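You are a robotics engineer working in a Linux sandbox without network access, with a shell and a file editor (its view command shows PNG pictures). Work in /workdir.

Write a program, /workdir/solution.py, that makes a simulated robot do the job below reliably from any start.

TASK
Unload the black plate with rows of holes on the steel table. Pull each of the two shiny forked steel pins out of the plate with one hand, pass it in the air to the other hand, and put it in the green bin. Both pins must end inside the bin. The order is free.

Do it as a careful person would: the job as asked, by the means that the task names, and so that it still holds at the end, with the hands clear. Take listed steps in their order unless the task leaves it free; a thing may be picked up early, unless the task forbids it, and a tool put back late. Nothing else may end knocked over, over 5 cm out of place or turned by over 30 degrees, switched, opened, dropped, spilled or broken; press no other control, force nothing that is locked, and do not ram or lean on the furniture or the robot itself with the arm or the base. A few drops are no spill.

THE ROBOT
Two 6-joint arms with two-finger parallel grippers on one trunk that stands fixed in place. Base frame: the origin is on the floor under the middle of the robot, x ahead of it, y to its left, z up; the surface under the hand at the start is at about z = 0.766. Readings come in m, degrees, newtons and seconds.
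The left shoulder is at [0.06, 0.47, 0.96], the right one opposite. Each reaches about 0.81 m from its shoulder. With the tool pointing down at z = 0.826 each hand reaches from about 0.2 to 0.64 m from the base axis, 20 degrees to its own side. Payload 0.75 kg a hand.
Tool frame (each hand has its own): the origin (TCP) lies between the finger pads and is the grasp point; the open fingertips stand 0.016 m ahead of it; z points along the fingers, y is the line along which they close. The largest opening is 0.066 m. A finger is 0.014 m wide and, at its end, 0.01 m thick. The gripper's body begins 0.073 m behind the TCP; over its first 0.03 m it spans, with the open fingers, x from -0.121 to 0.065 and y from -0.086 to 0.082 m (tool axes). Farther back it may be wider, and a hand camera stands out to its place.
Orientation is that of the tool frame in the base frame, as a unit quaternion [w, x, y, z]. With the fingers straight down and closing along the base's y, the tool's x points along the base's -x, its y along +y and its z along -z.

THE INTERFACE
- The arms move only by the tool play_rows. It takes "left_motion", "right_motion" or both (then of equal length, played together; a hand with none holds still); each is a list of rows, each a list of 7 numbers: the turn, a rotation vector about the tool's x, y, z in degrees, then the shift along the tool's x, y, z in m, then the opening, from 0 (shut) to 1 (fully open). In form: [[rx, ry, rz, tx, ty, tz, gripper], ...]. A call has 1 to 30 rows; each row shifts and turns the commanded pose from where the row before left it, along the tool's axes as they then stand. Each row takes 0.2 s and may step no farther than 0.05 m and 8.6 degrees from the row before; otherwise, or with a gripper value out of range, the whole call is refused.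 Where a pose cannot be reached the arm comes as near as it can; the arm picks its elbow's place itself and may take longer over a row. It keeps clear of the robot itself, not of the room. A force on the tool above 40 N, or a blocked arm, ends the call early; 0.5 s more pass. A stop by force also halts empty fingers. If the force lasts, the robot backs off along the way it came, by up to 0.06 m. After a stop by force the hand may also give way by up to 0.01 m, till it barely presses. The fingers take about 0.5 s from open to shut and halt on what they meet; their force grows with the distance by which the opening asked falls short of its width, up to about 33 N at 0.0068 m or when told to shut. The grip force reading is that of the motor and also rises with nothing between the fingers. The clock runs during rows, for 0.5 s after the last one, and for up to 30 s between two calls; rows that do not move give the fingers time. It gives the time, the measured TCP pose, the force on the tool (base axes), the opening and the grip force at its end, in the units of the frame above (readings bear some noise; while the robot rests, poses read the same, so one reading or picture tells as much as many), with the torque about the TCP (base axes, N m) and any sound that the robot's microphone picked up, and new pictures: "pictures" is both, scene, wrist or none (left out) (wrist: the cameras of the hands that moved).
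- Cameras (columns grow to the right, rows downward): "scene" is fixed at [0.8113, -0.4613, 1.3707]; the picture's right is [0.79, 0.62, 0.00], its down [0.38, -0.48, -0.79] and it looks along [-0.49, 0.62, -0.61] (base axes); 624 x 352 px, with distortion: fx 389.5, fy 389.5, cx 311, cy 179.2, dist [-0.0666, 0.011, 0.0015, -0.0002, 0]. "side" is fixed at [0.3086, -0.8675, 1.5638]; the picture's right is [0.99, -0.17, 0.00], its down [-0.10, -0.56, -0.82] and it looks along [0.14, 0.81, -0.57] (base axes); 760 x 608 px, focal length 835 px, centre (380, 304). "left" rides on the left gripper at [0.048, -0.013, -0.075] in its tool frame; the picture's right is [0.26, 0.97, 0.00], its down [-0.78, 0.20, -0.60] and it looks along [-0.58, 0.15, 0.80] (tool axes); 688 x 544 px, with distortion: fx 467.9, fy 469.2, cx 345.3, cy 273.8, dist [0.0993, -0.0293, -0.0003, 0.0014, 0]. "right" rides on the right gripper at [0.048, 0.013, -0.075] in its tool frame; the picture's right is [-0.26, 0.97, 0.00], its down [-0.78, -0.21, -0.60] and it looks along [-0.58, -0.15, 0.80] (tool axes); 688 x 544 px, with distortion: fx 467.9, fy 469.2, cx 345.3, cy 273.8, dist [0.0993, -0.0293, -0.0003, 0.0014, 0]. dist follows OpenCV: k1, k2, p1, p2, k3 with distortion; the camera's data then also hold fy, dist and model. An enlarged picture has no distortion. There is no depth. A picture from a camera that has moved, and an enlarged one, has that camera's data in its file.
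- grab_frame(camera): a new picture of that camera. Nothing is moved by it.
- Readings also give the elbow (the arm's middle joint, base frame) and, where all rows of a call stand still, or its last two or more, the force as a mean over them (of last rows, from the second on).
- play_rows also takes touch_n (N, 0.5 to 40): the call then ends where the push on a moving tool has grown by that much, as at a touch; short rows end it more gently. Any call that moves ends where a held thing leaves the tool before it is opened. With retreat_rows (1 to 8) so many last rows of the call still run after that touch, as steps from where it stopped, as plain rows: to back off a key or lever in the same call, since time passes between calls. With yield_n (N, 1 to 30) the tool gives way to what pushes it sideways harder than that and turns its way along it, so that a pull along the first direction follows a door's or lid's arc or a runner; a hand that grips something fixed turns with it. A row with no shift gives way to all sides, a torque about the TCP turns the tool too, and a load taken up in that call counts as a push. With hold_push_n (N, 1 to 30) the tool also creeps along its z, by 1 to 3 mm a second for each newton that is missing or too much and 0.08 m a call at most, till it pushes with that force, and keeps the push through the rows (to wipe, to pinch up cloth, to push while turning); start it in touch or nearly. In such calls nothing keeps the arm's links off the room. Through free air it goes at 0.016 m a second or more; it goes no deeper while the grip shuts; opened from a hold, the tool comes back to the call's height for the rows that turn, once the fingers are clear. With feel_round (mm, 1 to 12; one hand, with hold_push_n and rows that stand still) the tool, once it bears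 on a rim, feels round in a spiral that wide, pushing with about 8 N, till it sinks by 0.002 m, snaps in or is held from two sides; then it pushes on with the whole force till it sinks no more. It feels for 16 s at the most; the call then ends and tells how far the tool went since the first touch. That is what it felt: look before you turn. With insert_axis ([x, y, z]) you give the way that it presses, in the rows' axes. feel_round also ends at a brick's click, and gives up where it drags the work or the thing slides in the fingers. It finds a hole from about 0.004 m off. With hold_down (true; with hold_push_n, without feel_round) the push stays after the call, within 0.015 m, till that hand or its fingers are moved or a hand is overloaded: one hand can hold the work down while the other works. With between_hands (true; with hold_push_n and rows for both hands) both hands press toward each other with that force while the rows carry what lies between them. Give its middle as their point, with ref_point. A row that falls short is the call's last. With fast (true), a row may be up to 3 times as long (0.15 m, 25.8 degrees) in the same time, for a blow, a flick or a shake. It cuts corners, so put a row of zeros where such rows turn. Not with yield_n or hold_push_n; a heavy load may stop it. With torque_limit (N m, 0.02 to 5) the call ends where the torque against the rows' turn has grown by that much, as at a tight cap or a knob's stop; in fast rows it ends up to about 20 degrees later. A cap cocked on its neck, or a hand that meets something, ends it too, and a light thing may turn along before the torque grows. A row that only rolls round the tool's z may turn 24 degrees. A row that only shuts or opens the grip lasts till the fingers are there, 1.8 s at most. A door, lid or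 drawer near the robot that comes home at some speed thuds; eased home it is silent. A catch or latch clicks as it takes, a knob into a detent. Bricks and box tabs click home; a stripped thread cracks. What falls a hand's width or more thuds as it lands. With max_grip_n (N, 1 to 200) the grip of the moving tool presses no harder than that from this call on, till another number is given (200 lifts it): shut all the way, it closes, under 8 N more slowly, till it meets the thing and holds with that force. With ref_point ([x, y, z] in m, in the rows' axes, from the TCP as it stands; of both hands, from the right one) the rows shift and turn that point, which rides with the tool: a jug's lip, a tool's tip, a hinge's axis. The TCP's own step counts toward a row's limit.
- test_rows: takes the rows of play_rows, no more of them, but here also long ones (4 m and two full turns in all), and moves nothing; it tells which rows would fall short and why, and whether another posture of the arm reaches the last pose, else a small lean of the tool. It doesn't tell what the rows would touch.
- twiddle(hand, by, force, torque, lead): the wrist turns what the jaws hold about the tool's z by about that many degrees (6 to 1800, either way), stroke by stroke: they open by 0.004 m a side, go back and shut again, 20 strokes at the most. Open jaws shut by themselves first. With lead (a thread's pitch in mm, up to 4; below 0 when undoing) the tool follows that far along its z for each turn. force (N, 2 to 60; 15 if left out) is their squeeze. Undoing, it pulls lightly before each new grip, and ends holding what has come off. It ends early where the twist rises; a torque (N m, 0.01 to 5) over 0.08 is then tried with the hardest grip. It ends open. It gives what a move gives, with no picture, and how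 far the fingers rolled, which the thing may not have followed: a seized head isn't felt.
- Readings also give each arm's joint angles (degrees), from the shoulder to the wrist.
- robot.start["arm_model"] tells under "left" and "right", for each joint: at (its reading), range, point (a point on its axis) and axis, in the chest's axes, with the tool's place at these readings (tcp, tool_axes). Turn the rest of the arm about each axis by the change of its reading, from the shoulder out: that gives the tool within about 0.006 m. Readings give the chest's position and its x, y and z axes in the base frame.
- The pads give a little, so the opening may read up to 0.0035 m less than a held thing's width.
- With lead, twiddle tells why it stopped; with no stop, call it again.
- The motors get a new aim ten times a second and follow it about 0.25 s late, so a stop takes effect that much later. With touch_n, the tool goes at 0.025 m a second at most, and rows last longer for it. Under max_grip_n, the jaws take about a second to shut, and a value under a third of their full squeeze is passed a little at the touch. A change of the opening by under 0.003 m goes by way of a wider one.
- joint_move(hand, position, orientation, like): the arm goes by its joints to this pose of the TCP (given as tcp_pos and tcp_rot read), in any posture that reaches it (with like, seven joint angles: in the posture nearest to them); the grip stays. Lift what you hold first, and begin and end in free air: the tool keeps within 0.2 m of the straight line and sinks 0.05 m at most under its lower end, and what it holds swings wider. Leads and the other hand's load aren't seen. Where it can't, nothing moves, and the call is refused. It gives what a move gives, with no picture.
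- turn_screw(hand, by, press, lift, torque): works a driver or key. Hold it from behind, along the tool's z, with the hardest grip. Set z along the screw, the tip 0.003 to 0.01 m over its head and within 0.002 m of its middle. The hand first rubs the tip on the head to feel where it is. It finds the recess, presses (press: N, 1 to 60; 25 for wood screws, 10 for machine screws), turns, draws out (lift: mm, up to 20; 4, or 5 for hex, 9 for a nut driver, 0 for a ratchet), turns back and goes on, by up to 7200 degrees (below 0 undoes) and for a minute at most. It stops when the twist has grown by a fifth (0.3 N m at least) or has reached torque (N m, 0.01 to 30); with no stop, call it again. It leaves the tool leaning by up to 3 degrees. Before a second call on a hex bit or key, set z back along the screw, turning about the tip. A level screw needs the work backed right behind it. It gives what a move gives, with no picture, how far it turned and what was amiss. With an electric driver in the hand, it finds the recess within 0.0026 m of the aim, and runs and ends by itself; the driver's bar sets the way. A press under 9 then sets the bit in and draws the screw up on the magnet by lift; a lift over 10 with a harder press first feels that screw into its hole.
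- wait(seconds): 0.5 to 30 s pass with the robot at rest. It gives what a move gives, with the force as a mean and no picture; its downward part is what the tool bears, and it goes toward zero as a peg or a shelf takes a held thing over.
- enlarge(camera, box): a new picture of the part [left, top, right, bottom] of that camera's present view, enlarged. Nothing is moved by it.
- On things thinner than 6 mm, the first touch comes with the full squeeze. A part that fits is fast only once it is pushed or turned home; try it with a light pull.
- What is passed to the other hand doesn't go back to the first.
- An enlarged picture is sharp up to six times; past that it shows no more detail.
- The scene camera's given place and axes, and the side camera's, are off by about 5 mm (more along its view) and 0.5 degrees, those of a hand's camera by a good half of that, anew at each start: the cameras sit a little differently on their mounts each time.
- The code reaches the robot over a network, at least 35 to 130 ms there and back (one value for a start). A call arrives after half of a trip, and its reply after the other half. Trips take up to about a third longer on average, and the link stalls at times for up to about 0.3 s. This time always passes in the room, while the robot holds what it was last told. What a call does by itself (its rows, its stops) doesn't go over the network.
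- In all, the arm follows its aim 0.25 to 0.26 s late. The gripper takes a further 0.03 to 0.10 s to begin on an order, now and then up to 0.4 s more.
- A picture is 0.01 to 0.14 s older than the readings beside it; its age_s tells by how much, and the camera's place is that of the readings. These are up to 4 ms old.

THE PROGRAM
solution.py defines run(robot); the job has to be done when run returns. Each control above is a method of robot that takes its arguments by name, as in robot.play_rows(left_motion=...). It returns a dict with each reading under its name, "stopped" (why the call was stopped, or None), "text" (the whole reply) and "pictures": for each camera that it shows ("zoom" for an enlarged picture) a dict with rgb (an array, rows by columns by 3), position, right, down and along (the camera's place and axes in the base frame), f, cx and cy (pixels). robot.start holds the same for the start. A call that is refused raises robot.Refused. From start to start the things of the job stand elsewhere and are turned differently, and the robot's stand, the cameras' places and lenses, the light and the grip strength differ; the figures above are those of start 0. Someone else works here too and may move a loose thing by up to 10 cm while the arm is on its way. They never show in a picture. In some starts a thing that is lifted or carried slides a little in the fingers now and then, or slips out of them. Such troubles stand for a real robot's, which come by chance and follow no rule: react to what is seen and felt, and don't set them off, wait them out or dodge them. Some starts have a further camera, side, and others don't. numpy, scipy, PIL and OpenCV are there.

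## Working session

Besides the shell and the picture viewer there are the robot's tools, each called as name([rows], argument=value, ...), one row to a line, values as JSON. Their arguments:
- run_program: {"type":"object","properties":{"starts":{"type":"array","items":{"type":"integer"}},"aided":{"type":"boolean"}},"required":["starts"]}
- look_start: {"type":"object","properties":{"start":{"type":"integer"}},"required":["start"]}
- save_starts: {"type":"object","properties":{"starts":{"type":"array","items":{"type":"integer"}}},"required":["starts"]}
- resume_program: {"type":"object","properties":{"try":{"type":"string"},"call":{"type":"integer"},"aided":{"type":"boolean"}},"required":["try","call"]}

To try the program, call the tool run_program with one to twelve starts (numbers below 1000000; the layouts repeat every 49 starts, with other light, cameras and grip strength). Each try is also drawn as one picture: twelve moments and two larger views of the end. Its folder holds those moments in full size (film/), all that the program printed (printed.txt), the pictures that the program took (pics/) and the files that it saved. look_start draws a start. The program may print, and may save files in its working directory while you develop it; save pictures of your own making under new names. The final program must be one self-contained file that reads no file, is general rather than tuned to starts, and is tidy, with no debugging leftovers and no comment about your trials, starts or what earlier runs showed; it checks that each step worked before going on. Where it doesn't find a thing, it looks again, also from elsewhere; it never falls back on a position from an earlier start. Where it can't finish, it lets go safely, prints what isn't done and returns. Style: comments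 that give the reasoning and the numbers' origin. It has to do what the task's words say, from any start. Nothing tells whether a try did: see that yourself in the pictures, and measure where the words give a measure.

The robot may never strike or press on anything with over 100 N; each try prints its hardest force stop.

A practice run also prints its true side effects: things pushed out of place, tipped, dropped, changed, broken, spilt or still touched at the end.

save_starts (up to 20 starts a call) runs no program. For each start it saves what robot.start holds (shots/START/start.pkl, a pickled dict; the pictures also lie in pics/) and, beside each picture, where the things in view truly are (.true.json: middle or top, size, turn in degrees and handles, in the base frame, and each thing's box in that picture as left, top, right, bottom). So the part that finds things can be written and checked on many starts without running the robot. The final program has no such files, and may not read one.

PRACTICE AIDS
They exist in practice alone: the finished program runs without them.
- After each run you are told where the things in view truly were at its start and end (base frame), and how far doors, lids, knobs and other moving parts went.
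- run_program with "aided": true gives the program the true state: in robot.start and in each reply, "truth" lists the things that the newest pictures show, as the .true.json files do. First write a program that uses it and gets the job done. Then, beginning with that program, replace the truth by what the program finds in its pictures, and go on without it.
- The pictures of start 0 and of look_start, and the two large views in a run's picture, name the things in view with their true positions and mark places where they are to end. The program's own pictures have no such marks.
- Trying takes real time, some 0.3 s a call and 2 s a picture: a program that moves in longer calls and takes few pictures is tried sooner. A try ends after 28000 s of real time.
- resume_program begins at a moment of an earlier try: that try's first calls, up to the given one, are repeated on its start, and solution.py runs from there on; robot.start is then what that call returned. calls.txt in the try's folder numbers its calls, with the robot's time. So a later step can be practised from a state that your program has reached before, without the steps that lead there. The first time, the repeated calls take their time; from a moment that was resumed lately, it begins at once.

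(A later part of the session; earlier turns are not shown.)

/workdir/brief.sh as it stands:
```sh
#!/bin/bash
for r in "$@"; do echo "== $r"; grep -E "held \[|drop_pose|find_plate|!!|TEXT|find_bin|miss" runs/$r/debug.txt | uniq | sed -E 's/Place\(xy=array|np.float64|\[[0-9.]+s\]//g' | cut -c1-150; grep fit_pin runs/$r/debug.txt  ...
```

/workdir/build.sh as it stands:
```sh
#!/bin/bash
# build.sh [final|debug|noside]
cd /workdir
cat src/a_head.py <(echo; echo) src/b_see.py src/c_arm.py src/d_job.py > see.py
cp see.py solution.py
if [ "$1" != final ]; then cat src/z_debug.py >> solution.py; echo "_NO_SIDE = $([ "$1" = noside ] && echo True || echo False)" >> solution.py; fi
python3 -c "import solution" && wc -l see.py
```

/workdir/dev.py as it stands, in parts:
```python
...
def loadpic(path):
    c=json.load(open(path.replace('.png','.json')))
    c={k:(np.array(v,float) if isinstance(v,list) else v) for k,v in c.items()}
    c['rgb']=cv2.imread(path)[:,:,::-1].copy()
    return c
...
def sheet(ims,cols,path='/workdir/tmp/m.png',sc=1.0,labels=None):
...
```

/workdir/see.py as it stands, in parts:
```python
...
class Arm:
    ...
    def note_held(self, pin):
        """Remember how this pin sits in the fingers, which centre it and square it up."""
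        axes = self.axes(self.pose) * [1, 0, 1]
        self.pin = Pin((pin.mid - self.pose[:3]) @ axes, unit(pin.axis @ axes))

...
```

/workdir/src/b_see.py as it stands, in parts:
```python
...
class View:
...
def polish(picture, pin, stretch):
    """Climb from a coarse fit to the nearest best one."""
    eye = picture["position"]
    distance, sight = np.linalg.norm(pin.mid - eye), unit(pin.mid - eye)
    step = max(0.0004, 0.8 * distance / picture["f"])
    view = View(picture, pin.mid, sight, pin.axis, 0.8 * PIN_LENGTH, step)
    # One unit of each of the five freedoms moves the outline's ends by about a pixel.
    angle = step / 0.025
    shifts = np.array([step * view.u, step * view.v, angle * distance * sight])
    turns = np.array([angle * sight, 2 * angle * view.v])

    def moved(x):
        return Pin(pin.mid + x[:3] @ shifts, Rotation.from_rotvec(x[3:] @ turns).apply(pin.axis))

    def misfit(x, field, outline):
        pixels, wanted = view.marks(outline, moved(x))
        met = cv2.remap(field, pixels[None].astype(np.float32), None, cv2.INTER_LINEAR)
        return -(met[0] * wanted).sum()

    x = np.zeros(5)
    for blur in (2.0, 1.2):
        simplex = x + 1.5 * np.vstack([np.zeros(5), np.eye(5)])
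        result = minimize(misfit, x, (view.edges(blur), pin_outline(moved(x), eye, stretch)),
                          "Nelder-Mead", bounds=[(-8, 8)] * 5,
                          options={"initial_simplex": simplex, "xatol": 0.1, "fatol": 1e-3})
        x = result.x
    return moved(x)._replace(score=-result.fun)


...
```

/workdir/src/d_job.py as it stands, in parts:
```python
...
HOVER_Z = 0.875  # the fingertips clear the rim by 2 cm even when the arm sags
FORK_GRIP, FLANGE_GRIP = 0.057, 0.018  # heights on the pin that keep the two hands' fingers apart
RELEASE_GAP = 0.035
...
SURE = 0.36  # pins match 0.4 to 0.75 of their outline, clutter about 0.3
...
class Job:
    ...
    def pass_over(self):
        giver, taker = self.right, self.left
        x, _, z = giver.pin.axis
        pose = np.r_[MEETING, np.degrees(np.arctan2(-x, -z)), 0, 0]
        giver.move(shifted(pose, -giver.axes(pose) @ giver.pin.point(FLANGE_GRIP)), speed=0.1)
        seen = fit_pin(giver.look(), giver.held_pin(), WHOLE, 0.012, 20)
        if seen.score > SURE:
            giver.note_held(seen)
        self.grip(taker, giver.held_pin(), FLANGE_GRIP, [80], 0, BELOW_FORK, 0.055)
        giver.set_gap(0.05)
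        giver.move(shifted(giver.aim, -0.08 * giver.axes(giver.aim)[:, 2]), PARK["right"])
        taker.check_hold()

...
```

run_program(starts=[2,3,4,5,6,7,8,9,10,11,12,13], aided=true)

```text
start 2: the program ran to its end; ended at 191 s after 87 calls; force stops 0; side effects: none; picture: runs/009_start2/film.png
truly, at the start (base frame, m): burred steel pin middle [0.555, -0.045, 0.784], turned -80.0 degrees; green parts bin middle [0.385, 0.084, 0.78], turned 90.0 degrees; burred steel pin middle [0.555, -0.23, 0.784], turned -65.0 degrees; cream regulator knob middle [0.229, 0.411, 0.785], turned to 135.0 degrees (shut 0.0, open 270.0)
truly, at the end (base frame, m): burred steel pin middle [0.361, 0.086, 0.763], turned 150.0 degrees; green parts bin middle [0.385, 0.084, 0.78], turned 90.0 degrees; burred steel pin middle [0.384, 0.071, 0.763], turned 175.0 degrees; cream regulator knob middle [0.229, 0.411, 0.785], turned to 135.0 degrees (shut 0.0, open 270.0); blue bench buffer middle [0.538, 0.45, 0.94], slid to 0.0 (shut 0.0, open 0.018); buffer wheel spindle middle [0.535, 0.531, 1.003], turned to -0.0 degrees (shut 0.0, open 360.0)
truly, parts that move: cream regulator knob turns from 0 (shut) to 270 (open) degrees: 135 at the start, 135 to 135 on the way, 135 at the end; blue bench buffer slides from 0 (shut) to 18 (open) mm: 0 at the start, 0 to 0 on the way, 0 at the end; buffer wheel spindle turns from 0 (shut) to 360 (open) degrees: -0 at the start, -0 to -0 on the way, -0 at the end; buffer switch turns from 0 (shut) to 45 (open) degrees: 0 at the start, 0 to 0 on the way, 0 at the end
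calls 87 []

start 3: the program ran to its end; ended at 198 s after 87 calls; force stops 0; side effects: none; picture: runs/009_start3/film.png
truly, at the start (base frame, m): burred steel pin middle [0.555, 0.005, 0.784], turned -80.0 degrees; green parts bin middle [0.502, 0.171, 0.78], turned -69.0 degrees; burred steel pin middle [0.555, -0.18, 0.784], turned -65.0 degrees; cream regulator knob middle [0.23, 0.461, 0.785], turned to 135.0 degrees (shut 0.0, open 270.0); blue bench buffer middle [0.538, 0.5, 0.94], slid to 0.0 (shut 0.0, open 0.018); bolt middle [0.673, 0.18, 0.759], turned -90.0 degrees
truly, at the end (base frame, m): burred steel pin middle [0.492, 0.188, 0.763], turned -29.0 degrees; green parts bin middle [0.502, 0.171, 0.78], turned -69.0 degrees; burred steel pin middle [0.547, 0.183, 0.763], turned -31.0 degrees; cream regulator knob middle [0.23, 0.461, 0.785], turned to 135.0 degrees (shut 0.0, open 270.0); black air knob middle [0.241, 0.518, 0.783], turned to 0.0 degrees (shut 0.0, open 90.0); blue bench buffer middle [0.538, 0.5, 0.94], slid to 0.0 (shut 0.0, open 0.018)
truly, parts that move: cream regulator knob turns from 0 (shut) to 270 (open) degrees: 135 at the start, 135 to 135 on the way, 135 at the end; blue bench buffer slides from 0 (shut) to 18 (open) mm: 0 at the start, 0 to 0 on the way, 0 at the end; black air knob turns from 0 (shut) to 90 (open) degrees: 0 at the start, 0 to 0 on the way, 0 at the end; buffer wheel spindle turns from 0 (shut) to 360 (open) degrees: -0 at the start, -0 to -0 on the way, -0 at the end; buffer switch turns from 0 (shut) to 45 (open) degrees: 0 at the start, 0 to 0 on the way, 0 at the end; tablet wake key slides from 0 (shut) to 2 (open) mm: -0 at the start, -0 to -0 on the way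, -0 at the end
calls 87 []

start 4: the program ran to its end; ended at 195 s after 87 calls; force stops 0; side effects: none; picture: runs/009_start4/film.png
truly, at the start (base frame, m): burred steel pin middle [0.555, 0.005, 0.784], turned -80.0 degrees; green parts bin middle [0.326, 0.199, 0.78], turned 179.0 degrees; burred steel pin middle [0.555, -0.18, 0.784], turned -65.0 degrees; bolt middle [0.477, 0.18, 0.759], turned -90.0 degrees; blue bench buffer middle [0.538, 0.5, 0.94], slid to 0.0 (shut 0.0, open 0.018); cream regulator knob middle [0.23, 0.461, 0.785], turned to 135.0 degrees (shut 0.0, open 270.0)
truly, at the end (base frame, m): burred steel pin middle [0.277, 0.148, 0.763], turned 174.0 degrees; green parts bin middle [0.326, 0.2, 0.78], turned 179.0 degrees; burred steel pin middle [0.349, 0.27, 0.763], turned -94.0 degrees; cream regulator knob middle [0.23, 0.461, 0.785], turned to 135.0 degrees (shut 0.0, open 270.0); bolt middle [0.477, 0.18, 0.759], turned -90.0 degrees; blue bench buffer middle [0.538, 0.5, 0.94], slid to 0.0 (shut 0.0, open 0.018)
truly, parts that move: blue bench buffer slides from 0 (shut) to 18 (open) mm: 0 at the start, 0 to 0 on the way, 0 at the end; cream regulator knob turns from 0 (shut) to 270 (open) degrees: 135 at the start, 135 to 135 on the way, 135 at the end; buffer wheel spindle turns from 0 (shut) to 360 (open) degrees: -0 at the start, -0 to -0 on the way, -0 at the end; buffer switch turns from 0 (shut) to 45 (open) degrees: 0 at the start, 0 to 0 on the way, 0 at the end
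calls 87 []

start 5: the program ran to its end; ended at 191 s after 87 calls; force stops 0; side effects: none; picture: runs/009_start5/film.png
truly, at the start (base frame, m): burred steel pin middle [0.555, 0.055, 0.784], turned -80.0 degrees; green parts bin middle [0.352, 0.246, 0.78], turned -172.0 degrees; burred steel pin middle [0.555, -0.13, 0.784], turned -65.0 degrees; bolt middle [0.55, 0.276, 0.759], turned -90.0 degrees
truly, at the end (base frame, m): burred steel pin middle [0.379, 0.223, 0.763], turned -131.0 degrees; green parts bin middle [0.352, 0.246, 0.78], turned -172.0 degrees; burred steel pin middle [0.342, 0.202, 0.763], turned -17.0 degrees; cream regulator knob middle [0.229, 0.511, 0.785], turned to 135.0 degrees (shut 0.0, open 270.0); bolt middle [0.55, 0.276, 0.759], turned -90.0 degrees
truly, parts that move: cream regulator knob turns from 0 (shut) to 270 (open) degrees: 135 at the start, 135 to 135 on the way, 135 at the end; blue bench buffer slides from 0 (shut) to 18 (open) mm: 0 at the start, 0 to 0 on the way, 0 at the end; buffer wheel spindle turns from 0 (shut) to 360 (open) degrees: -0 at the start, -0 to -0 on the way, -0 at the end; buffer switch turns from 0 (shut) to 45 (open) degrees: 0 at the start, 0 to 0 on the way, 0 at the end; tablet wake key slides from 0 (shut) to 2 (open) mm: -0 at the start, -0 to -0 on the way, -0 at the end
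calls 87 []

start 6: the program ran to its end; ended at 192 s after 85 calls; force stops 0; side effects: none; picture: runs/009_start6/film.png
truly, at the start (base frame, m): burred steel pin middle [0.555, 0.055, 0.784], turned -80.0 degrees; green parts bin middle [0.459, 0.184, 0.78], turned -90.0 degrees; burred steel pin middle [0.555, -0.13, 0.784], turned -65.0 degrees; bolt middle [0.593, 0.23, 0.759], turned -90.0 degrees; blue bench buffer middle [0.538, 0.55, 0.94], slid to 0.0 (shut 0.0, open 0.018); buffer switch middle [0.641, 0.54, 0.878], turned to 0.0 degrees (shut 0.0, open 45.0); cream regulator knob middle [0.23, 0.511, 0.785], turned to 135.0 degrees (shut 0.0, open 270.0); buffer wheel spindle middle [0.535, 0.63, 1.003], turned to -0.0 degrees (shut 0.0, open 360.0)
truly, at the end (base frame, m): burred steel pin middle [0.4, 0.213, 0.763], turned -42.0 degrees; green parts bin middle [0.458, 0.184, 0.78], turned -90.0 degrees; burred steel pin middle [0.457, 0.14, 0.763], turned 91.0 degrees; cream regulator knob middle [0.23, 0.511, 0.785], turned to 135.0 degrees (shut 0.0, open 270.0); bolt middle [0.593, 0.23, 0.759], turned -90.0 degrees
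truly, parts that move: blue bench buffer slides from 0 (shut) to 18 (open) mm: 0 at the start, 0 to 0 on the way, 0 at the end; buffer switch turns from 0 (shut) to 45 (open) degrees: 0 at the start, 0 to 0 on the way, 0 at the end; cream regulator knob turns from 0 (shut) to 270 (open) degrees: 135 at the start, 135 to 135 on the way, 135 at the end; buffer wheel spindle turns from 0 (shut) to 360 (open) degrees: -0 at the start, -0 to -0 on the way, -0 at the end; tablet wake key slides from 0 (shut) to 2 (open) mm: -0 at the start, -0 to -0 on the way, -0 at the end
calls 85 []

start 7: the program ran to its end; ended at 120 s after 54 calls; force stops 0; side effects: none; picture: runs/009_start7/film.png
truly, at the start (base frame, m): burred steel pin middle [0.605, -0.045, 0.784], turned -80.0 degrees; green parts bin middle [0.351, 0.137, 0.78], turned -59.0 degrees; burred steel pin middle [0.605, -0.23, 0.784], turned -65.0 degrees; bolt middle [0.6, 0.178, 0.759], turned -90.0 degrees; cream regulator knob middle [0.28, 0.411, 0.785], turned to 135.0 degrees (shut 0.0, open 270.0); blue bench buffer middle [0.588, 0.45, 0.94], slid to 0.0 (shut 0.0, open 0.018); black air knob middle [0.291, 0.468, 0.783], turned to 0.0 degrees (shut 0.0, open 90.0)
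truly, at the end (base frame, m): burred steel pin middle [0.605, -0.045, 0.784], turned -80.0 degrees; green parts bin middle [0.351, 0.137, 0.78], turned -59.0 degrees; burred steel pin middle [0.343, 0.153, 0.763], turned -119.0 degrees; cream regulator knob middle [0.28, 0.411, 0.785], turned to 135.0 degrees (shut 0.0, open 270.0); black air knob middle [0.291, 0.468, 0.783], turned to 0.0 degrees (shut 0.0, open 90.0); blue bench buffer middle [0.588, 0.45, 0.94], slid to 0.0 (shut 0.0, open 0.018); bolt middle [0.6, 0.178, 0.759], turned -90.0 degrees
truly, parts that move: cream regulator knob turns from 0 (shut) to 270 (open) degrees: 135 at the start, 135 to 135 on the way, 135 at the end; blue bench buffer slides from 0 (shut) to 18 (open) mm: 0 at the start, 0 to 0 on the way, 0 at the end; black air knob turns from 0 (shut) to 90 (open) degrees: 0 at the start, 0 to 0 on the way, 0 at the end
Not done: 1 of the two pins did not get into the bin, as the right hand lost sight of the pin.
calls 54 ['!! raise Failed the right hand lost sight of the pin']

start 8: the program ran to its end; ended at 193 s after 87 calls; force stops 0; side effects: none; picture: runs/009_start8/film.png
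truly, at the start (base frame, m): burred steel pin middle [0.555, 0.005, 0.784], turned -80.0 degrees; green parts bin middle [0.284, 0.21, 0.78], turned -15.0 degrees; burred steel pin middle [0.555, -0.18, 0.784], turned -65.0 degrees; bolt middle [0.55, 0.223, 0.759], turned -90.0 degrees; cream regulator knob middle [0.23, 0.461, 0.785], turned to 135.0 degrees (shut 0.0, open 270.0); blue bench buffer middle [0.538, 0.5, 0.94], slid to 0.0 (shut 0.0, open 0.018)
truly, at the end (base frame, m): burred steel pin middle [0.284, 0.189, 0.763], turned -153.0 degrees; green parts bin middle [0.284, 0.21, 0.78], turned -15.0 degrees; burred steel pin middle [0.312, 0.263, 0.763], turned -124.0 degrees; cream regulator knob middle [0.23, 0.461, 0.785], turned to 135.0 degrees (shut 0.0, open 270.0); black air knob middle [0.241, 0.518, 0.783], turned to 0.0 degrees (shut 0.0, open 90.0); bolt middle [0.55, 0.223, 0.759], turned -90.0 degrees; blue bench buffer middle [0.538, 0.5, 0.94], slid to 0.0 (shut 0.0, open 0.018)
truly, parts that move: cream regulator knob turns from 0 (shut) to 270 (open) degrees: 135 at the start, 135 to 135 on the way, 135 at the end; blue bench buffer slides from 0 (shut) to 18 (open) mm: 0 at the start, 0 to 0 on the way, 0 at the end; black air knob turns from 0 (shut) to 90 (open) degrees: 0 at the start, 0 to 0 on the way, 0 at the end; buffer wheel spindle turns from 0 (shut) to 360 (open) degrees: -0 at the start, -0 to -0 on the way, -0 at the end
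calls 87 []

start 9: the program ran to its end; ended at 196 s after 87 calls; force stops 0; side effects: none; picture: runs/009_start9/film.png
truly, at the start (base frame, m): burred steel pin middle [0.555, 0.005, 0.784], turned -80.0 degrees; green parts bin middle [0.377, 0.202, 0.78], turned -93.0 degrees; burred steel pin middle [0.555, -0.18, 0.784], turned -65.0 degrees; bolt middle [0.519, 0.18, 0.759], turned -90.0 degrees; cream regulator knob middle [0.229, 0.461, 0.785], turned to 135.0 degrees (shut 0.0, open 270.0); blue bench buffer middle [0.538, 0.5, 0.94], slid to 0.0 (shut 0.0, open 0.018)
truly, at the end (base frame, m): burred steel pin middle [0.354, 0.174, 0.763], turned -130.0 degrees; green parts bin middle [0.377, 0.202, 0.78], turned -93.0 degrees; burred steel pin middle [0.371, 0.226, 0.763], turned -132.0 degrees; bolt middle [0.519, 0.18, 0.759], turned -90.0 degrees; black air knob middle [0.241, 0.518, 0.783], turned to 0.0 degrees (shut 0.0, open 90.0); blue bench buffer middle [0.538, 0.5, 0.94], slid to 0.0 (shut 0.0, open 0.018)
truly, parts that move: cream regulator knob turns from 0 (shut) to 270 (open) degrees: 135 at the start, 135 to 135 on the way, 135 at the end; blue bench buffer slides from 0 (shut) to 18 (open) mm: 0 at the start, 0 to 0 on the way, 0 at the end; black air knob turns from 0 (shut) to 90 (open) degrees: 0 at the start, 0 to 0 on the way, 0 at the end; buffer wheel spindle turns from 0 (shut) to 360 (open) degrees: -0 at the start, -0 to -0 on the way, -0 at the end
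calls 87 []

start 10: the program ran to its end; ended at 52 s after 23 calls; force stops 0; side effects: none; picture: runs/009_start10/film.png
truly, at the start (base frame, m): burred steel pin middle [0.555, 0.005, 0.784], turned -80.0 degrees; green parts bin middle [0.329, 0.176, 0.78], turned -167.0 degrees; burred steel pin middle [0.555, -0.18, 0.784], turned -65.0 degrees; bolt middle [0.55, 0.135, 0.759], turned -90.0 degrees; blue bench buffer middle [0.538, 0.5, 0.94], slid to 0.0 (shut 0.0, open 0.018); cream regulator knob middle [0.229, 0.461, 0.785], turned to 135.0 degrees (shut 0.0, open 270.0); buffer wheel spindle middle [0.535, 0.581, 1.003], turned to -0.0 degrees (shut 0.0, open 360.0); buffer switch middle [0.641, 0.49, 0.878], turned to 0.0 degrees (shut 0.0, open 45.0)
truly, at the end (base frame, m): burred steel pin middle [0.555, 0.005, 0.784], turned -80.0 degrees; green parts bin middle [0.329, 0.176, 0.78], turned -167.0 degrees; burred steel pin middle [0.581, -0.159, 0.775], turned -49.0 degrees; cream regulator knob middle [0.229, 0.461, 0.785], turned to 135.0 degrees (shut 0.0, open 270.0); bolt middle [0.55, 0.135, 0.759], turned -90.0 degrees; black air knob middle [0.241, 0.518, 0.783], turned to 0.0 degrees (shut 0.0, open 90.0); grey control tablet middle [0.869, -0.336, 0.803], turned -124.0 degrees; blue bench buffer middle [0.538, 0.5, 0.94], slid to 0.0 (shut 0.0, open 0.018)
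truly, parts that move: blue bench buffer slides from 0 (shut) to 18 (open) mm: 0 at the start, 0 to 0 on the way, 0 at the end; cream regulator knob turns from 0 (shut) to 270 (open) degrees: 135 at the start, 135 to 135 on the way, 135 at the end; buffer wheel spindle turns from 0 (shut) to 360 (open) degrees: -0 at the start, -0 to -0 on the way, -0 at the end; buffer switch turns from 0 (shut) to 45 (open) degrees: 0 at the start, 0 to 0 on the way, 0 at the end; black air knob turns from 0 (shut) to 90 (open) degrees: 0 at the start, 0 to 0 on the way, 0 at the end
Not done: 2 of the two pins did not get into the bin, as the pin slipped out of the right hand.
calls 23 ['!! raise Dropped the pin slipped out of the right hand']

start 11: the program ran to its end; ended at 180 s after 85 calls; force stops 0; side effects: none; picture: runs/009_start11/film.png
truly, at the start (base frame, m): burred steel pin middle [0.555, 0.005, 0.784], turned -80.0 degrees; green parts bin middle [0.345, 0.15, 0.78], turned 114.0 degrees; burred steel pin middle [0.555, -0.18, 0.784], turned -65.0 degrees; bolt middle [0.501, 0.18, 0.759], turned -90.0 degrees
truly, at the end (base frame, m): burred steel pin middle [0.297, 0.138, 0.763], turned 13.0 degrees; green parts bin middle [0.345, 0.15, 0.78], turned 114.0 degrees; burred steel pin middle [0.345, 0.184, 0.763], turned -106.0 degrees; cream regulator knob middle [0.23, 0.461, 0.785], turned to 135.0 degrees (shut 0.0, open 270.0); bolt middle [0.501, 0.18, 0.759], turned -90.0 degrees; black air knob middle [0.241, 0.518, 0.783], turned to 0.0 degrees (shut 0.0, open 90.0); blue bench buffer middle [0.538, 0.5, 0.94], slid to 0.0 (shut 0.0, open 0.018)
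truly, parts that move: cream regulator knob turns from 0 (shut) to 270 (open) degrees: 135 at the start, 135 to 135 on the way, 135 at the end; black air knob turns from 0 (shut) to 90 (open) degrees: 0 at the start, 0 to 0 on the way, 0 at the end; blue bench buffer slides from 0 (shut) to 18 (open) mm: 0 at the start, 0 to 0 on the way, 0 at the end; buffer wheel spindle turns from 0 (shut) to 360 (open) degrees: -0 at the start, -0 to -0 on the way, -0 at the end
calls 85 []

start 12: the program ran to its end; ended at 200 s after 95 calls; force stops 0; side effects: none; picture: runs/009_start12/film.png
truly, at the start (base frame, m): burred steel pin middle [0.555, 0.005, 0.784], turned -80.0 degrees; green parts bin middle [0.467, 0.176, 0.78], turned 133.0 degrees; burred steel pin middle [0.555, -0.18, 0.784], turned -65.0 degrees; bolt middle [0.61, 0.18, 0.759], turned -90.0 degrees; cream regulator knob middle [0.23, 0.461, 0.785], turned to 135.0 degrees (shut 0.0, open 270.0); blue bench buffer middle [0.538, 0.5, 0.94], slid to 0.0 (shut 0.0, open 0.018); black air knob middle [0.241, 0.518, 0.783], turned to 0.0 degrees (shut 0.0, open 90.0)
truly, at the end (base frame, m): burred steel pin middle [0.483, 0.149, 0.763], turned -36.0 degrees; green parts bin middle [0.468, 0.176, 0.78], turned 133.0 degrees; burred steel pin middle [0.506, 0.146, 0.763], turned -49.0 degrees; cream regulator knob middle [0.23, 0.461, 0.785], turned to 135.0 degrees (shut 0.0, open 270.0); black air knob middle [0.241, 0.518, 0.783], turned to 0.0 degrees (shut 0.0, open 90.0); blue bench buffer middle [0.538, 0.5, 0.94], slid to 0.0 (shut 0.0, open 0.018); bolt middle [0.61, 0.18, 0.759], turned -90.0 degrees
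truly, parts that move: cream regulator knob turns from 0 (shut) to 270 (open) degrees: 135 at the start, 135 to 135 on the way, 135 at the end; blue bench buffer slides from 0 (shut) to 18 (open) mm: 0 at the start, 0 to 0 on the way, 0 at the end; black air knob turns from 0 (shut) to 90 (open) degrees: 0 at the start, 0 to 0 on the way, 0 at the end; buffer switch turns from 0 (shut) to 45 (open) degrees: 0 at the start, 0 to 0 on the way, 0 at the end; buffer wheel spindle turns from 0 (shut) to 360 (open) degrees: -0 at the start, -0 to -0 on the way, -0 at the end
calls 95 []

start 13: the program ran to its end; ended at 196 s after 87 calls; force stops 0; side effects: none; picture: runs/009_start13/film.png
truly, at the start (base frame, m): burred steel pin middle [0.555, 0.055, 0.784], turned -80.0 degrees; green parts bin middle [0.312, 0.203, 0.78], turned -62.0 degrees; burred steel pin middle [0.555, -0.13, 0.784], turned -65.0 degrees; bolt middle [0.506, 0.23, 0.759], turned -90.0 degrees; blue bench buffer middle [0.538, 0.55, 0.94], slid to 0.0 (shut 0.0, open 0.018); cream regulator knob middle [0.229, 0.511, 0.785], turned to 135.0 degrees (shut 0.0, open 270.0); buffer wheel spindle middle [0.535, 0.631, 1.003], turned to -0.0 degrees (shut 0.0, open 360.0); black air knob middle [0.241, 0.568, 0.783], turned to 0.0 degrees (shut 0.0, open 90.0)
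truly, at the end (base frame, m): burred steel pin middle [0.3, 0.19, 0.763], turned 14.0 degrees; green parts bin middle [0.312, 0.203, 0.78], turned -62.0 degrees; burred steel pin middle [0.331, 0.248, 0.763], turned 91.0 degrees; bolt middle [0.506, 0.23, 0.759], turned -90.0 degrees; cream regulator knob middle [0.229, 0.511, 0.785], turned to 135.0 degrees (shut 0.0, open 270.0); black air knob middle [0.241, 0.568, 0.783], turned to 0.0 degrees (shut 0.0, open 90.0); blue bench buffer middle [0.538, 0.55, 0.94], slid to 0.0 (shut 0.0, open 0.018)
truly, parts that move: blue bench buffer slides from 0 (shut) to 18 (open) mm: 0 at the start, 0 to 0 on the way, 0 at the end; cream regulator knob turns from 0 (shut) to 270 (open) degrees: 135 at the start, 135 to 135 on the way, 135 at the end; buffer wheel spindle turns from 0 (shut) to 360 (open) degrees: -0 at the start, -0 to -0 on the way, -0 at the end; black air knob turns from 0 (shut) to 90 (open) degrees: 0 at the start, 0 to 0 on the way, 0 at the end
calls 87 []
```

```bash
cd /workdir; ls runs
```

```text
004_start0
005_start0
006_start0
008_start0
008_start1
008_start14
009_start10
009_start11
009_start12
009_start13
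009_start2
009_start3
009_start4
009_start5
009_start6
009_start7
009_start8
009_start9
```

```bash
cd /workdir; tail -9 runs/009_start7/debug.txt | cut -c1-330; echo; tail -9 runs/009_start10/debug.txt | cut -c1-330; python3 -c "
from dev import *
import glob
f=sorted(glob.glob('runs/009_start7/pics/*right.png'))[-2:]
sheet([loadpic(x)['rgb'] for x in f],2)"; for s in 2 3 4 5 6 8 9 11 12 13; do ./brief.sh 009_start$s | grep -E "^0|true-read|plate|thud" | sed -E 's/.*true-read mm//; s/.*thud.*/thud/; s/.*find_plate//' | tr '\n' ' ' | tr -s ' '; echo; done
```

```text
#49 play_rows r t109.8 [ 0.24  -0.239  1.   ] gap 0.0659 F [2 4 4] q [ 52 -11 114   0  78   0] 
#50 play_rows r t112.6 [ 0.489 -0.261  0.958] gap 0.0659 F [-17  -8  -4] q [26 25 74  0 81  0] 
#51 grab_frame {'camera': 'right'} [('burred ', [0.605, -0.045, 0.784], -80.0, 0), ('green p', [0.351, 0.137, 0.78], -59.0, 0), ('burred ', [0.343, 0.153, 0.763], -119.0, 91)]
   scan_for_pins [(0.45, [0.771, -0.413, 0.786], [-0.5, 0.2, 0.9]), (0.43, [0.49, -0.236, 0.792], [-0.2, -0.1, 1.0]), (0.27, [0.617, -0.059, 0.781], [-0.2, -0.3, 0.9])] [13.7s]
#52 play_rows r t117.6 [ 0.49  -0.26   0.958] gap 0.05 F [-5  0  1] q [26 25 74  0 81  0] 
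#53 play_rows r t120.4 [ 0.404 -0.283  0.86 ] gap 0.05 F [-9 -7  6] q [ 28   5 142  -2 -12   4] 
#54 grab_frame {'camera': 'right'} [('burred ', [0.605, -0.045, 0.784], -80.0, 0), ('green p', [0.351, 0.137, 0.78], -59.0, 0), ('burred ', [0.343, 0.153, 0.763], -119.0, 91)]
   fit_pin 0.12 [ 0.493 -0.207  0.8  ] ax [ 0.055 -0.189  0.98 ] moved [ 3 29  8] [5.2s]
!! raise Failed the right hand lost sight of the pin

#20 play_rows r t47.1 [ 0.549 -0.177  0.799] gap 0.0502 F [-10  -8   4] q [ 31  37 101   1  -3  -2] 
#21 grab_frame {'camera': 'right'} [('burred ', [0.555, 0.005, 0.784], -80.0, 0), ('green p', [0.329, 0.176, 0.78], -167.0, 0), ('burred ', [0.555, -0.18, 0.784], -65.0, 0)]
   fit_pin 0.68 [ 0.549 -0.177  0.776] ax [-0.004  0.01   1.   ] moved [1 0 0] [1.0s]
   grip_pose [ 0.549 -0.177  0.799 45.     0.    -0.88 ] miss [0.7 0.2 0.4] ease [1.] [0.0s]
#22 play_rows r t49.2 [ 0.549 -0.177  0.799] gap 0.0164 F [-8 -6  4] q [ 31  37 101   2  -3  -3] 
   note_held right [0.016 0.    0.016] [-0.71   0.    -0.704] [0.0s]
#23 play_rows r t52.4 [ 0.549 -0.177  0.892] gap 0.0 F [1 2 6] q [31 26 99  0 12  0] stopped in row 13 (right hand): the held thing left the tool; the commanded pose is now the measured one
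   TEXT ["right joints allow a turn about the tool's z of: [180.0, -180.0]", 'stopped in row 13 (right hand): the held thing left the tool; the commanded pose is now the measured one']
!! raise Dropped the pin slipped out of the right hand
 (0.27305132150650024, ([ 0.452, -0.225]), yaw=(0.0))) [ 7 1 -3] [ 2 -3 -4] [ 1 -3 -4] [ 8 1 -3] [ 1 -3 -4] [ 1 -3 -3] 0.60 0.66 0.63 0.45 0.61 0.55 0.55 0.63 0.62 0.64 0.52 0.61 0.54 0.52 
 (0.35562849044799805, ([ 0.446, -0.177]), yaw=(-1.5))) [1 1 3] [-3 -8 -6] [-3 -7 -6] [1 1 3] [-4 -7 -6] [-4 -7 -6] 0.67 0.69 0.66 0.50 0.59 0.62 0.54 0.62 0.62 0.65 0.49 0.60 0.60 0.54 
 (0.3237949013710022, ([ 0.452, -0.18 ]), yaw=(0.0))) [ 3 -2 3] [-2 -3 4] [-2 -3 3] [5 0 2] [-3 -3 4] [-3 -3 5] 0.68 0.71 0.72 0.52 0.67 0.63 0.57 0.61 0.61 0.64 0.51 0.68 0.65 0.56 
 (0.2815731167793274, ([ 0.449, -0.123]), yaw=(0.0))) [ 4 -1 -2] [-1 -2 5] [ 0 -1 5] [ 5 0 -1] [3 1 4] [3 1 4] 0.68 0.70 0.72 0.54 0.66 0.68 0.60 0.64 0.64 0.64 0.48 0.65 0.70 0.58 
 (0.27893513441085815, ([ 0.434, -0.126]), yaw=(0.0))) [ 3 -3 -6] [-9 -6 0] [-10 -6 -1] [ 5 -2 -6] [ 0 -4 1] [ 0 -4 1] thud 0.65 0.65 0.63 0.53 0.57 0.61 0.53 0.66 0.66 0.65 0.51 0.59 0.61 0.56 
 (0.3319249153137207, ([ 0.449, -0.186]), yaw=(-1.5))) [-2 1 -2] [ 1 11 1] [ 2 10 1] [-1 3 -1] [ 2 11 1] [ 2 11 1] 0.70 0.75 0.73 0.50 0.68 0.62 0.58 0.60 0.62 0.64 0.49 0.68 0.64 0.60 
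 (0.2780018448829651, ([ 0.452, -0.177]), yaw=(-1.5))) [ 4 -11 -2] [ 1 -2 -1] [ 0 -4 -1] [ 6 -8 -2] [ 2 -3 1] [ 1 -4 1] 0.57 0.62 0.59 0.51 0.60 0.59 0.60 0.63 0.63 0.61 0.49 0.61 0.61 0.61 
 (0.258757621049881, ([ 0.434, -0.177]), yaw=(1.5))) [-5 0 11] [ 1 12 1] [ 3 13 1] [-4 0 12] [ 0 11 3] [ 2 12 2] 0.62 0.65 0.65 0.49 0.61 0.58 0.51 0.53 0.58 0.61 0.49 0.63 0.59 0.53 
 (0.3285377025604248, ([ 0.455, -0.18 ]), yaw=(-1.5))) [-11 2 6] [ 6 -7 9] [ 7 -7 8] [-11 3 7] [ 6 -6 8] [ 7 -7 7] thud 0.66 0.66 0.64 0.48 0.69 0.57 0.52 0.60 0.57 0.62 0.58 0.59 0.52 0.67 0.59 0.51 0.61 0.59 
 (0.32133787870407104, ([ 0.449, -0.126]), yaw=(-1.5))) [ 9 9 -23] [ 4 4 -1] [ 4 5 -1] [ 8 6 -2] [ 3 4 -1] [ 4 4 -1] 0.62 0.70 0.69 0.41 0.66 0.57 0.58 0.58 0.59 0.60 0.48 0.65 0.62 0.62 
```

View /workdir/tmp/m.png

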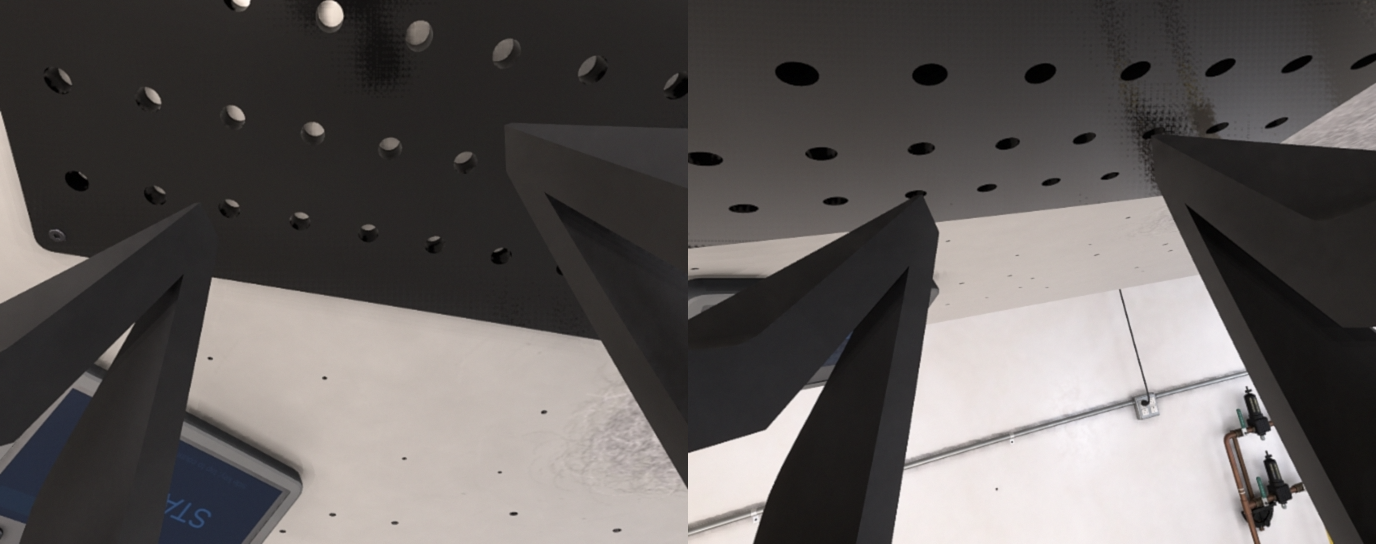

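```bash
cd /workdir; sed -n '/^#21 /,/^#36 /p' runs/009_start13/debug.txt | sed "s/burred /pin/g; s/green p/bin/g; s/grab_frame {'camera': /grab /" | cut -c1-200; python3 -c "
from dev import *
import glob
f=sorted(glob.glob('runs/009_start13/pics/02[0-9]_*t.png')+glob.glob('runs/009_start13/pics/03[0-2]_*t.png'))[-4:]; print(f)
sheet([loadpic(x)['rgb'] for x in f],2,sc=0.8)"
```

```text
#21 grab 'right'} [('pin', [0.555, 0.055, 0.784], -80.0, 0), ('bin', [0.312, 0.203, 0.78], -62.0, 0), ('pin', [0.555, -0.13, 0.784], -65.0, 0)]
   fit_pin 0.69 [ 0.549 -0.133  0.787] ax [-0.031 -0.002  1.   ] moved [ 0  0 -1] [3.2s]
   grip_pose [ 0.549 -0.133  0.81  45.     0.    -1.317] miss [-0.2  0.8 -0. ] ease [1.] [0.0s]
#22 play_rows r t50.1 [ 0.549 -0.134  0.81 ] gap 0.0159 F [-10  -7   4] q [34 39 95  0  1 -1] 
   note_held right [0.016 0.    0.017] [-0.694  0.    -0.72 ] [0.0s]
#23 play_rows r t53.5 [ 0.545 -0.137  0.897] gap 0.0142 F [ -2   0 -11] q [34 28 92  2 17 -3] 
#24 play_rows r t56.5 [ 0.392 -0.031  0.924] gap 0.0142 F [ 6  7 -7] q [ 53  20 101   0  17   0] 
#25 grab 'right'} [('pin', [0.555, 0.055, 0.784], -80.0, 0), ('bin', [0.312, 0.203, 0.78], -62.0, 0), ('pin', [0.4, -0.023, 0.878], -40.0, 1)]
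   held [ 0.391 -0.032  0.901] true-read mm [  9   9 -23]
   fit_pin 0.41 [ 0.394 -0.026  0.881] ax [-0.019 -0.034  0.999] moved [  2   6 -20] [3.1s]
   note_held right [0.025 0.    0.035] [-0.645  0.    -0.764] [0.0s]
#26 play_rows l t62.3 [0.341 0.059 0.867] gap 0.0662 F [-4  7  8] q [ 56  31 130  -1 -61  -2] 
#27 grab 'left'} [('pin', [0.555, 0.055, 0.784], -80.0, 0), ('bin', [0.312, 0.203, 0.78], -62.0, 0), ('pin', [0.399, -0.023, 0.879], -40.0, 1)]
   fit_pin 0.66 [ 0.387 -0.029  0.889] ax [0.002 0.029 1.   ] moved [-8 -2  8] [3.1s]
#28 play_rows l t66.7 [ 0.371 -0.005  0.875] gap 0.0662 F [-7 10  7] q [ 57  35 115   0 -50   0] 
#29 grab 'left'} [('pin', [0.555, 0.055, 0.784], -80.0, 0), ('bin', [0.312, 0.203, 0.78], -62.0, 0), ('pin', [0.399, -0.022, 0.88], -40.0, 1)]
   fit_pin 0.57 [ 0.388 -0.027  0.887] ax [0.002 0.02  1.   ] moved [ 0  2 -2] [1.4s]
#30 play_rows l t69.6 [ 0.386 -0.029  0.872] gap 0.0662 F [-8 10  7] q [ 57  39 108   0 -47   1] 
#31 grab 'left'} [('pin', [0.555, 0.055, 0.784], -80.0, 0), ('bin', [0.312, 0.203, 0.78], -62.0, 0), ('pin', [0.399, -0.022, 0.881], -40.0, 1)]
   fit_pin 0.58 [ 0.387 -0.026  0.886] ax [0.006 0.015 1.   ] moved [-1  2 -1] [1.7s]
   grip_pose [ 0.387 -0.026  0.87  80.     0.    -0.759] miss [ 0.6  2.5 -1.5] ease [1.] [0.0s]
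#32 play_rows l t71.9 [ 0.387 -0.029  0.871] gap 0.0164 F [-6  6  7] q [ 57  39 108   0 -47   1] 
   note_held left [-0.015  0.    -0.005] [-0.983  0.    -0.181] [0.0s]
#33 play_rows r t72.8 [ 0.391 -0.031  0.927] gap 0.0502 F [ 6  9 -3] q [ 53  19 101   0  18   0] 
#34 play_rows r t75.8 [ 0.243 -0.239  0.998] gap 0.0502 F [ 9 13  1] q [ 52 -11 114   0  77   0] 
#35 play_rows l t79.0 [0.36  0.    0.897] gap 0.0164 F [-11  20  -2] q [58 38 65  0 67  0] 
#36 grab 'scene'} [('pin', [0.555, 0.055, 0.784], -80.0, 0), ('bin', [0.312, 0.203, 0.78], -62.0, 0), ('pin', [0.373, -0.006, 0.904], -17.0, 71)]
['runs/009_start13/pics/021_right.png', 'runs/009_start13/pics/024_right.png', 'runs/009_start13/pics/026_right.png', 'runs/009_start13/pics/031_right.png']
```

View /workdir/tmp/m.png

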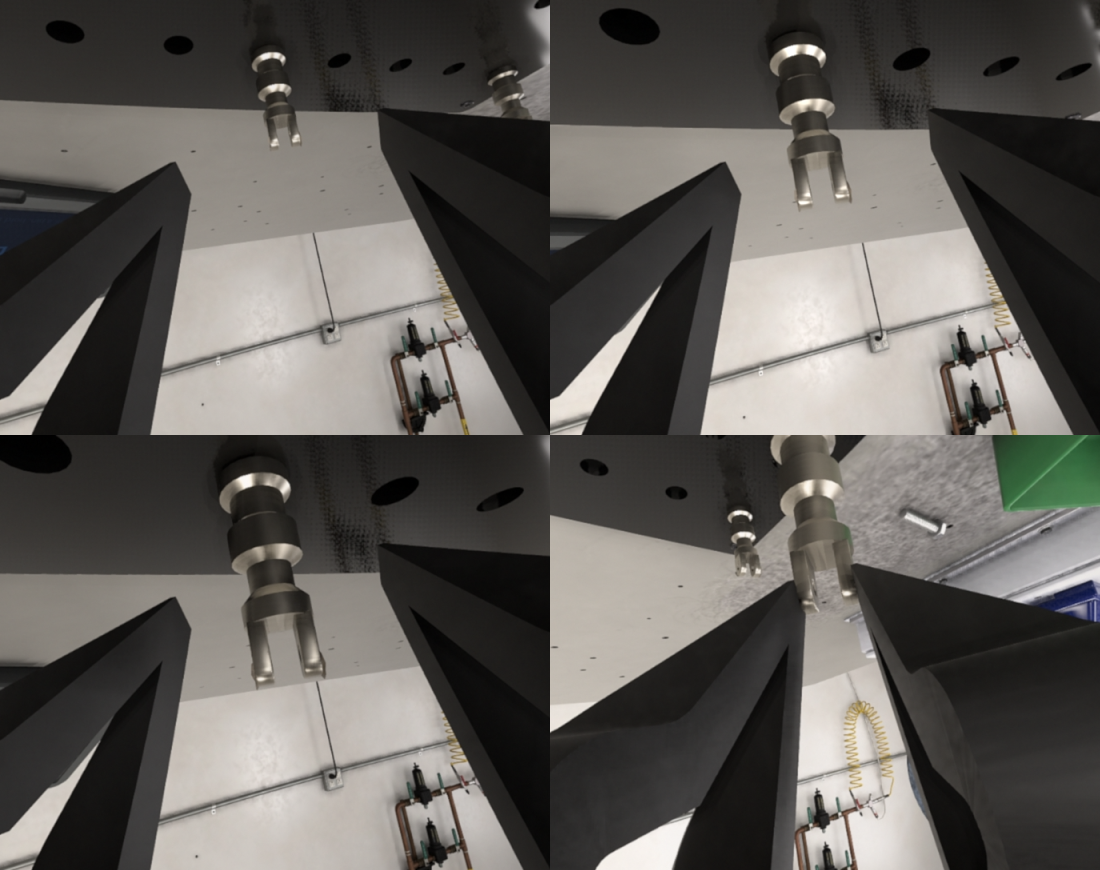

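```bash
cd /workdir; python3 - <<'E'
p='src/d_job.py'; s=open(p).read()
s=s.replace("FORK_GRIP, FLANGE_GRIP = 0.057, 0.018","FORK_GRIP, FLANGE_GRIP = 0.052, 0.016")
s=s.replace("WHOLE, 0.012, 20)","WHOLE, 0.022, 20)")
s=s.replace("""        if seen.score > SURE:
            giver.note_held(seen)""","""        if seen.score > SURE:
            giver.note_held(seen)""")
open(p,'w').write(s)
p='src/b_see.py'; s=open(p).read()
s=s.replace('''    return moved(x)._replace(score=-result.fun)
''','''    # Seen end on, the outline is all rings, which any hole in the plate would match.
    end_on = abs(moved(x).axis @ sight) > np.cos(np.radians(20))
    return moved(x)._replace(score=0.0 if end_on else -result.fun)
''')
open(p,'w').write(s)
E
./build.sh debug
```

```text
754 see.py
```

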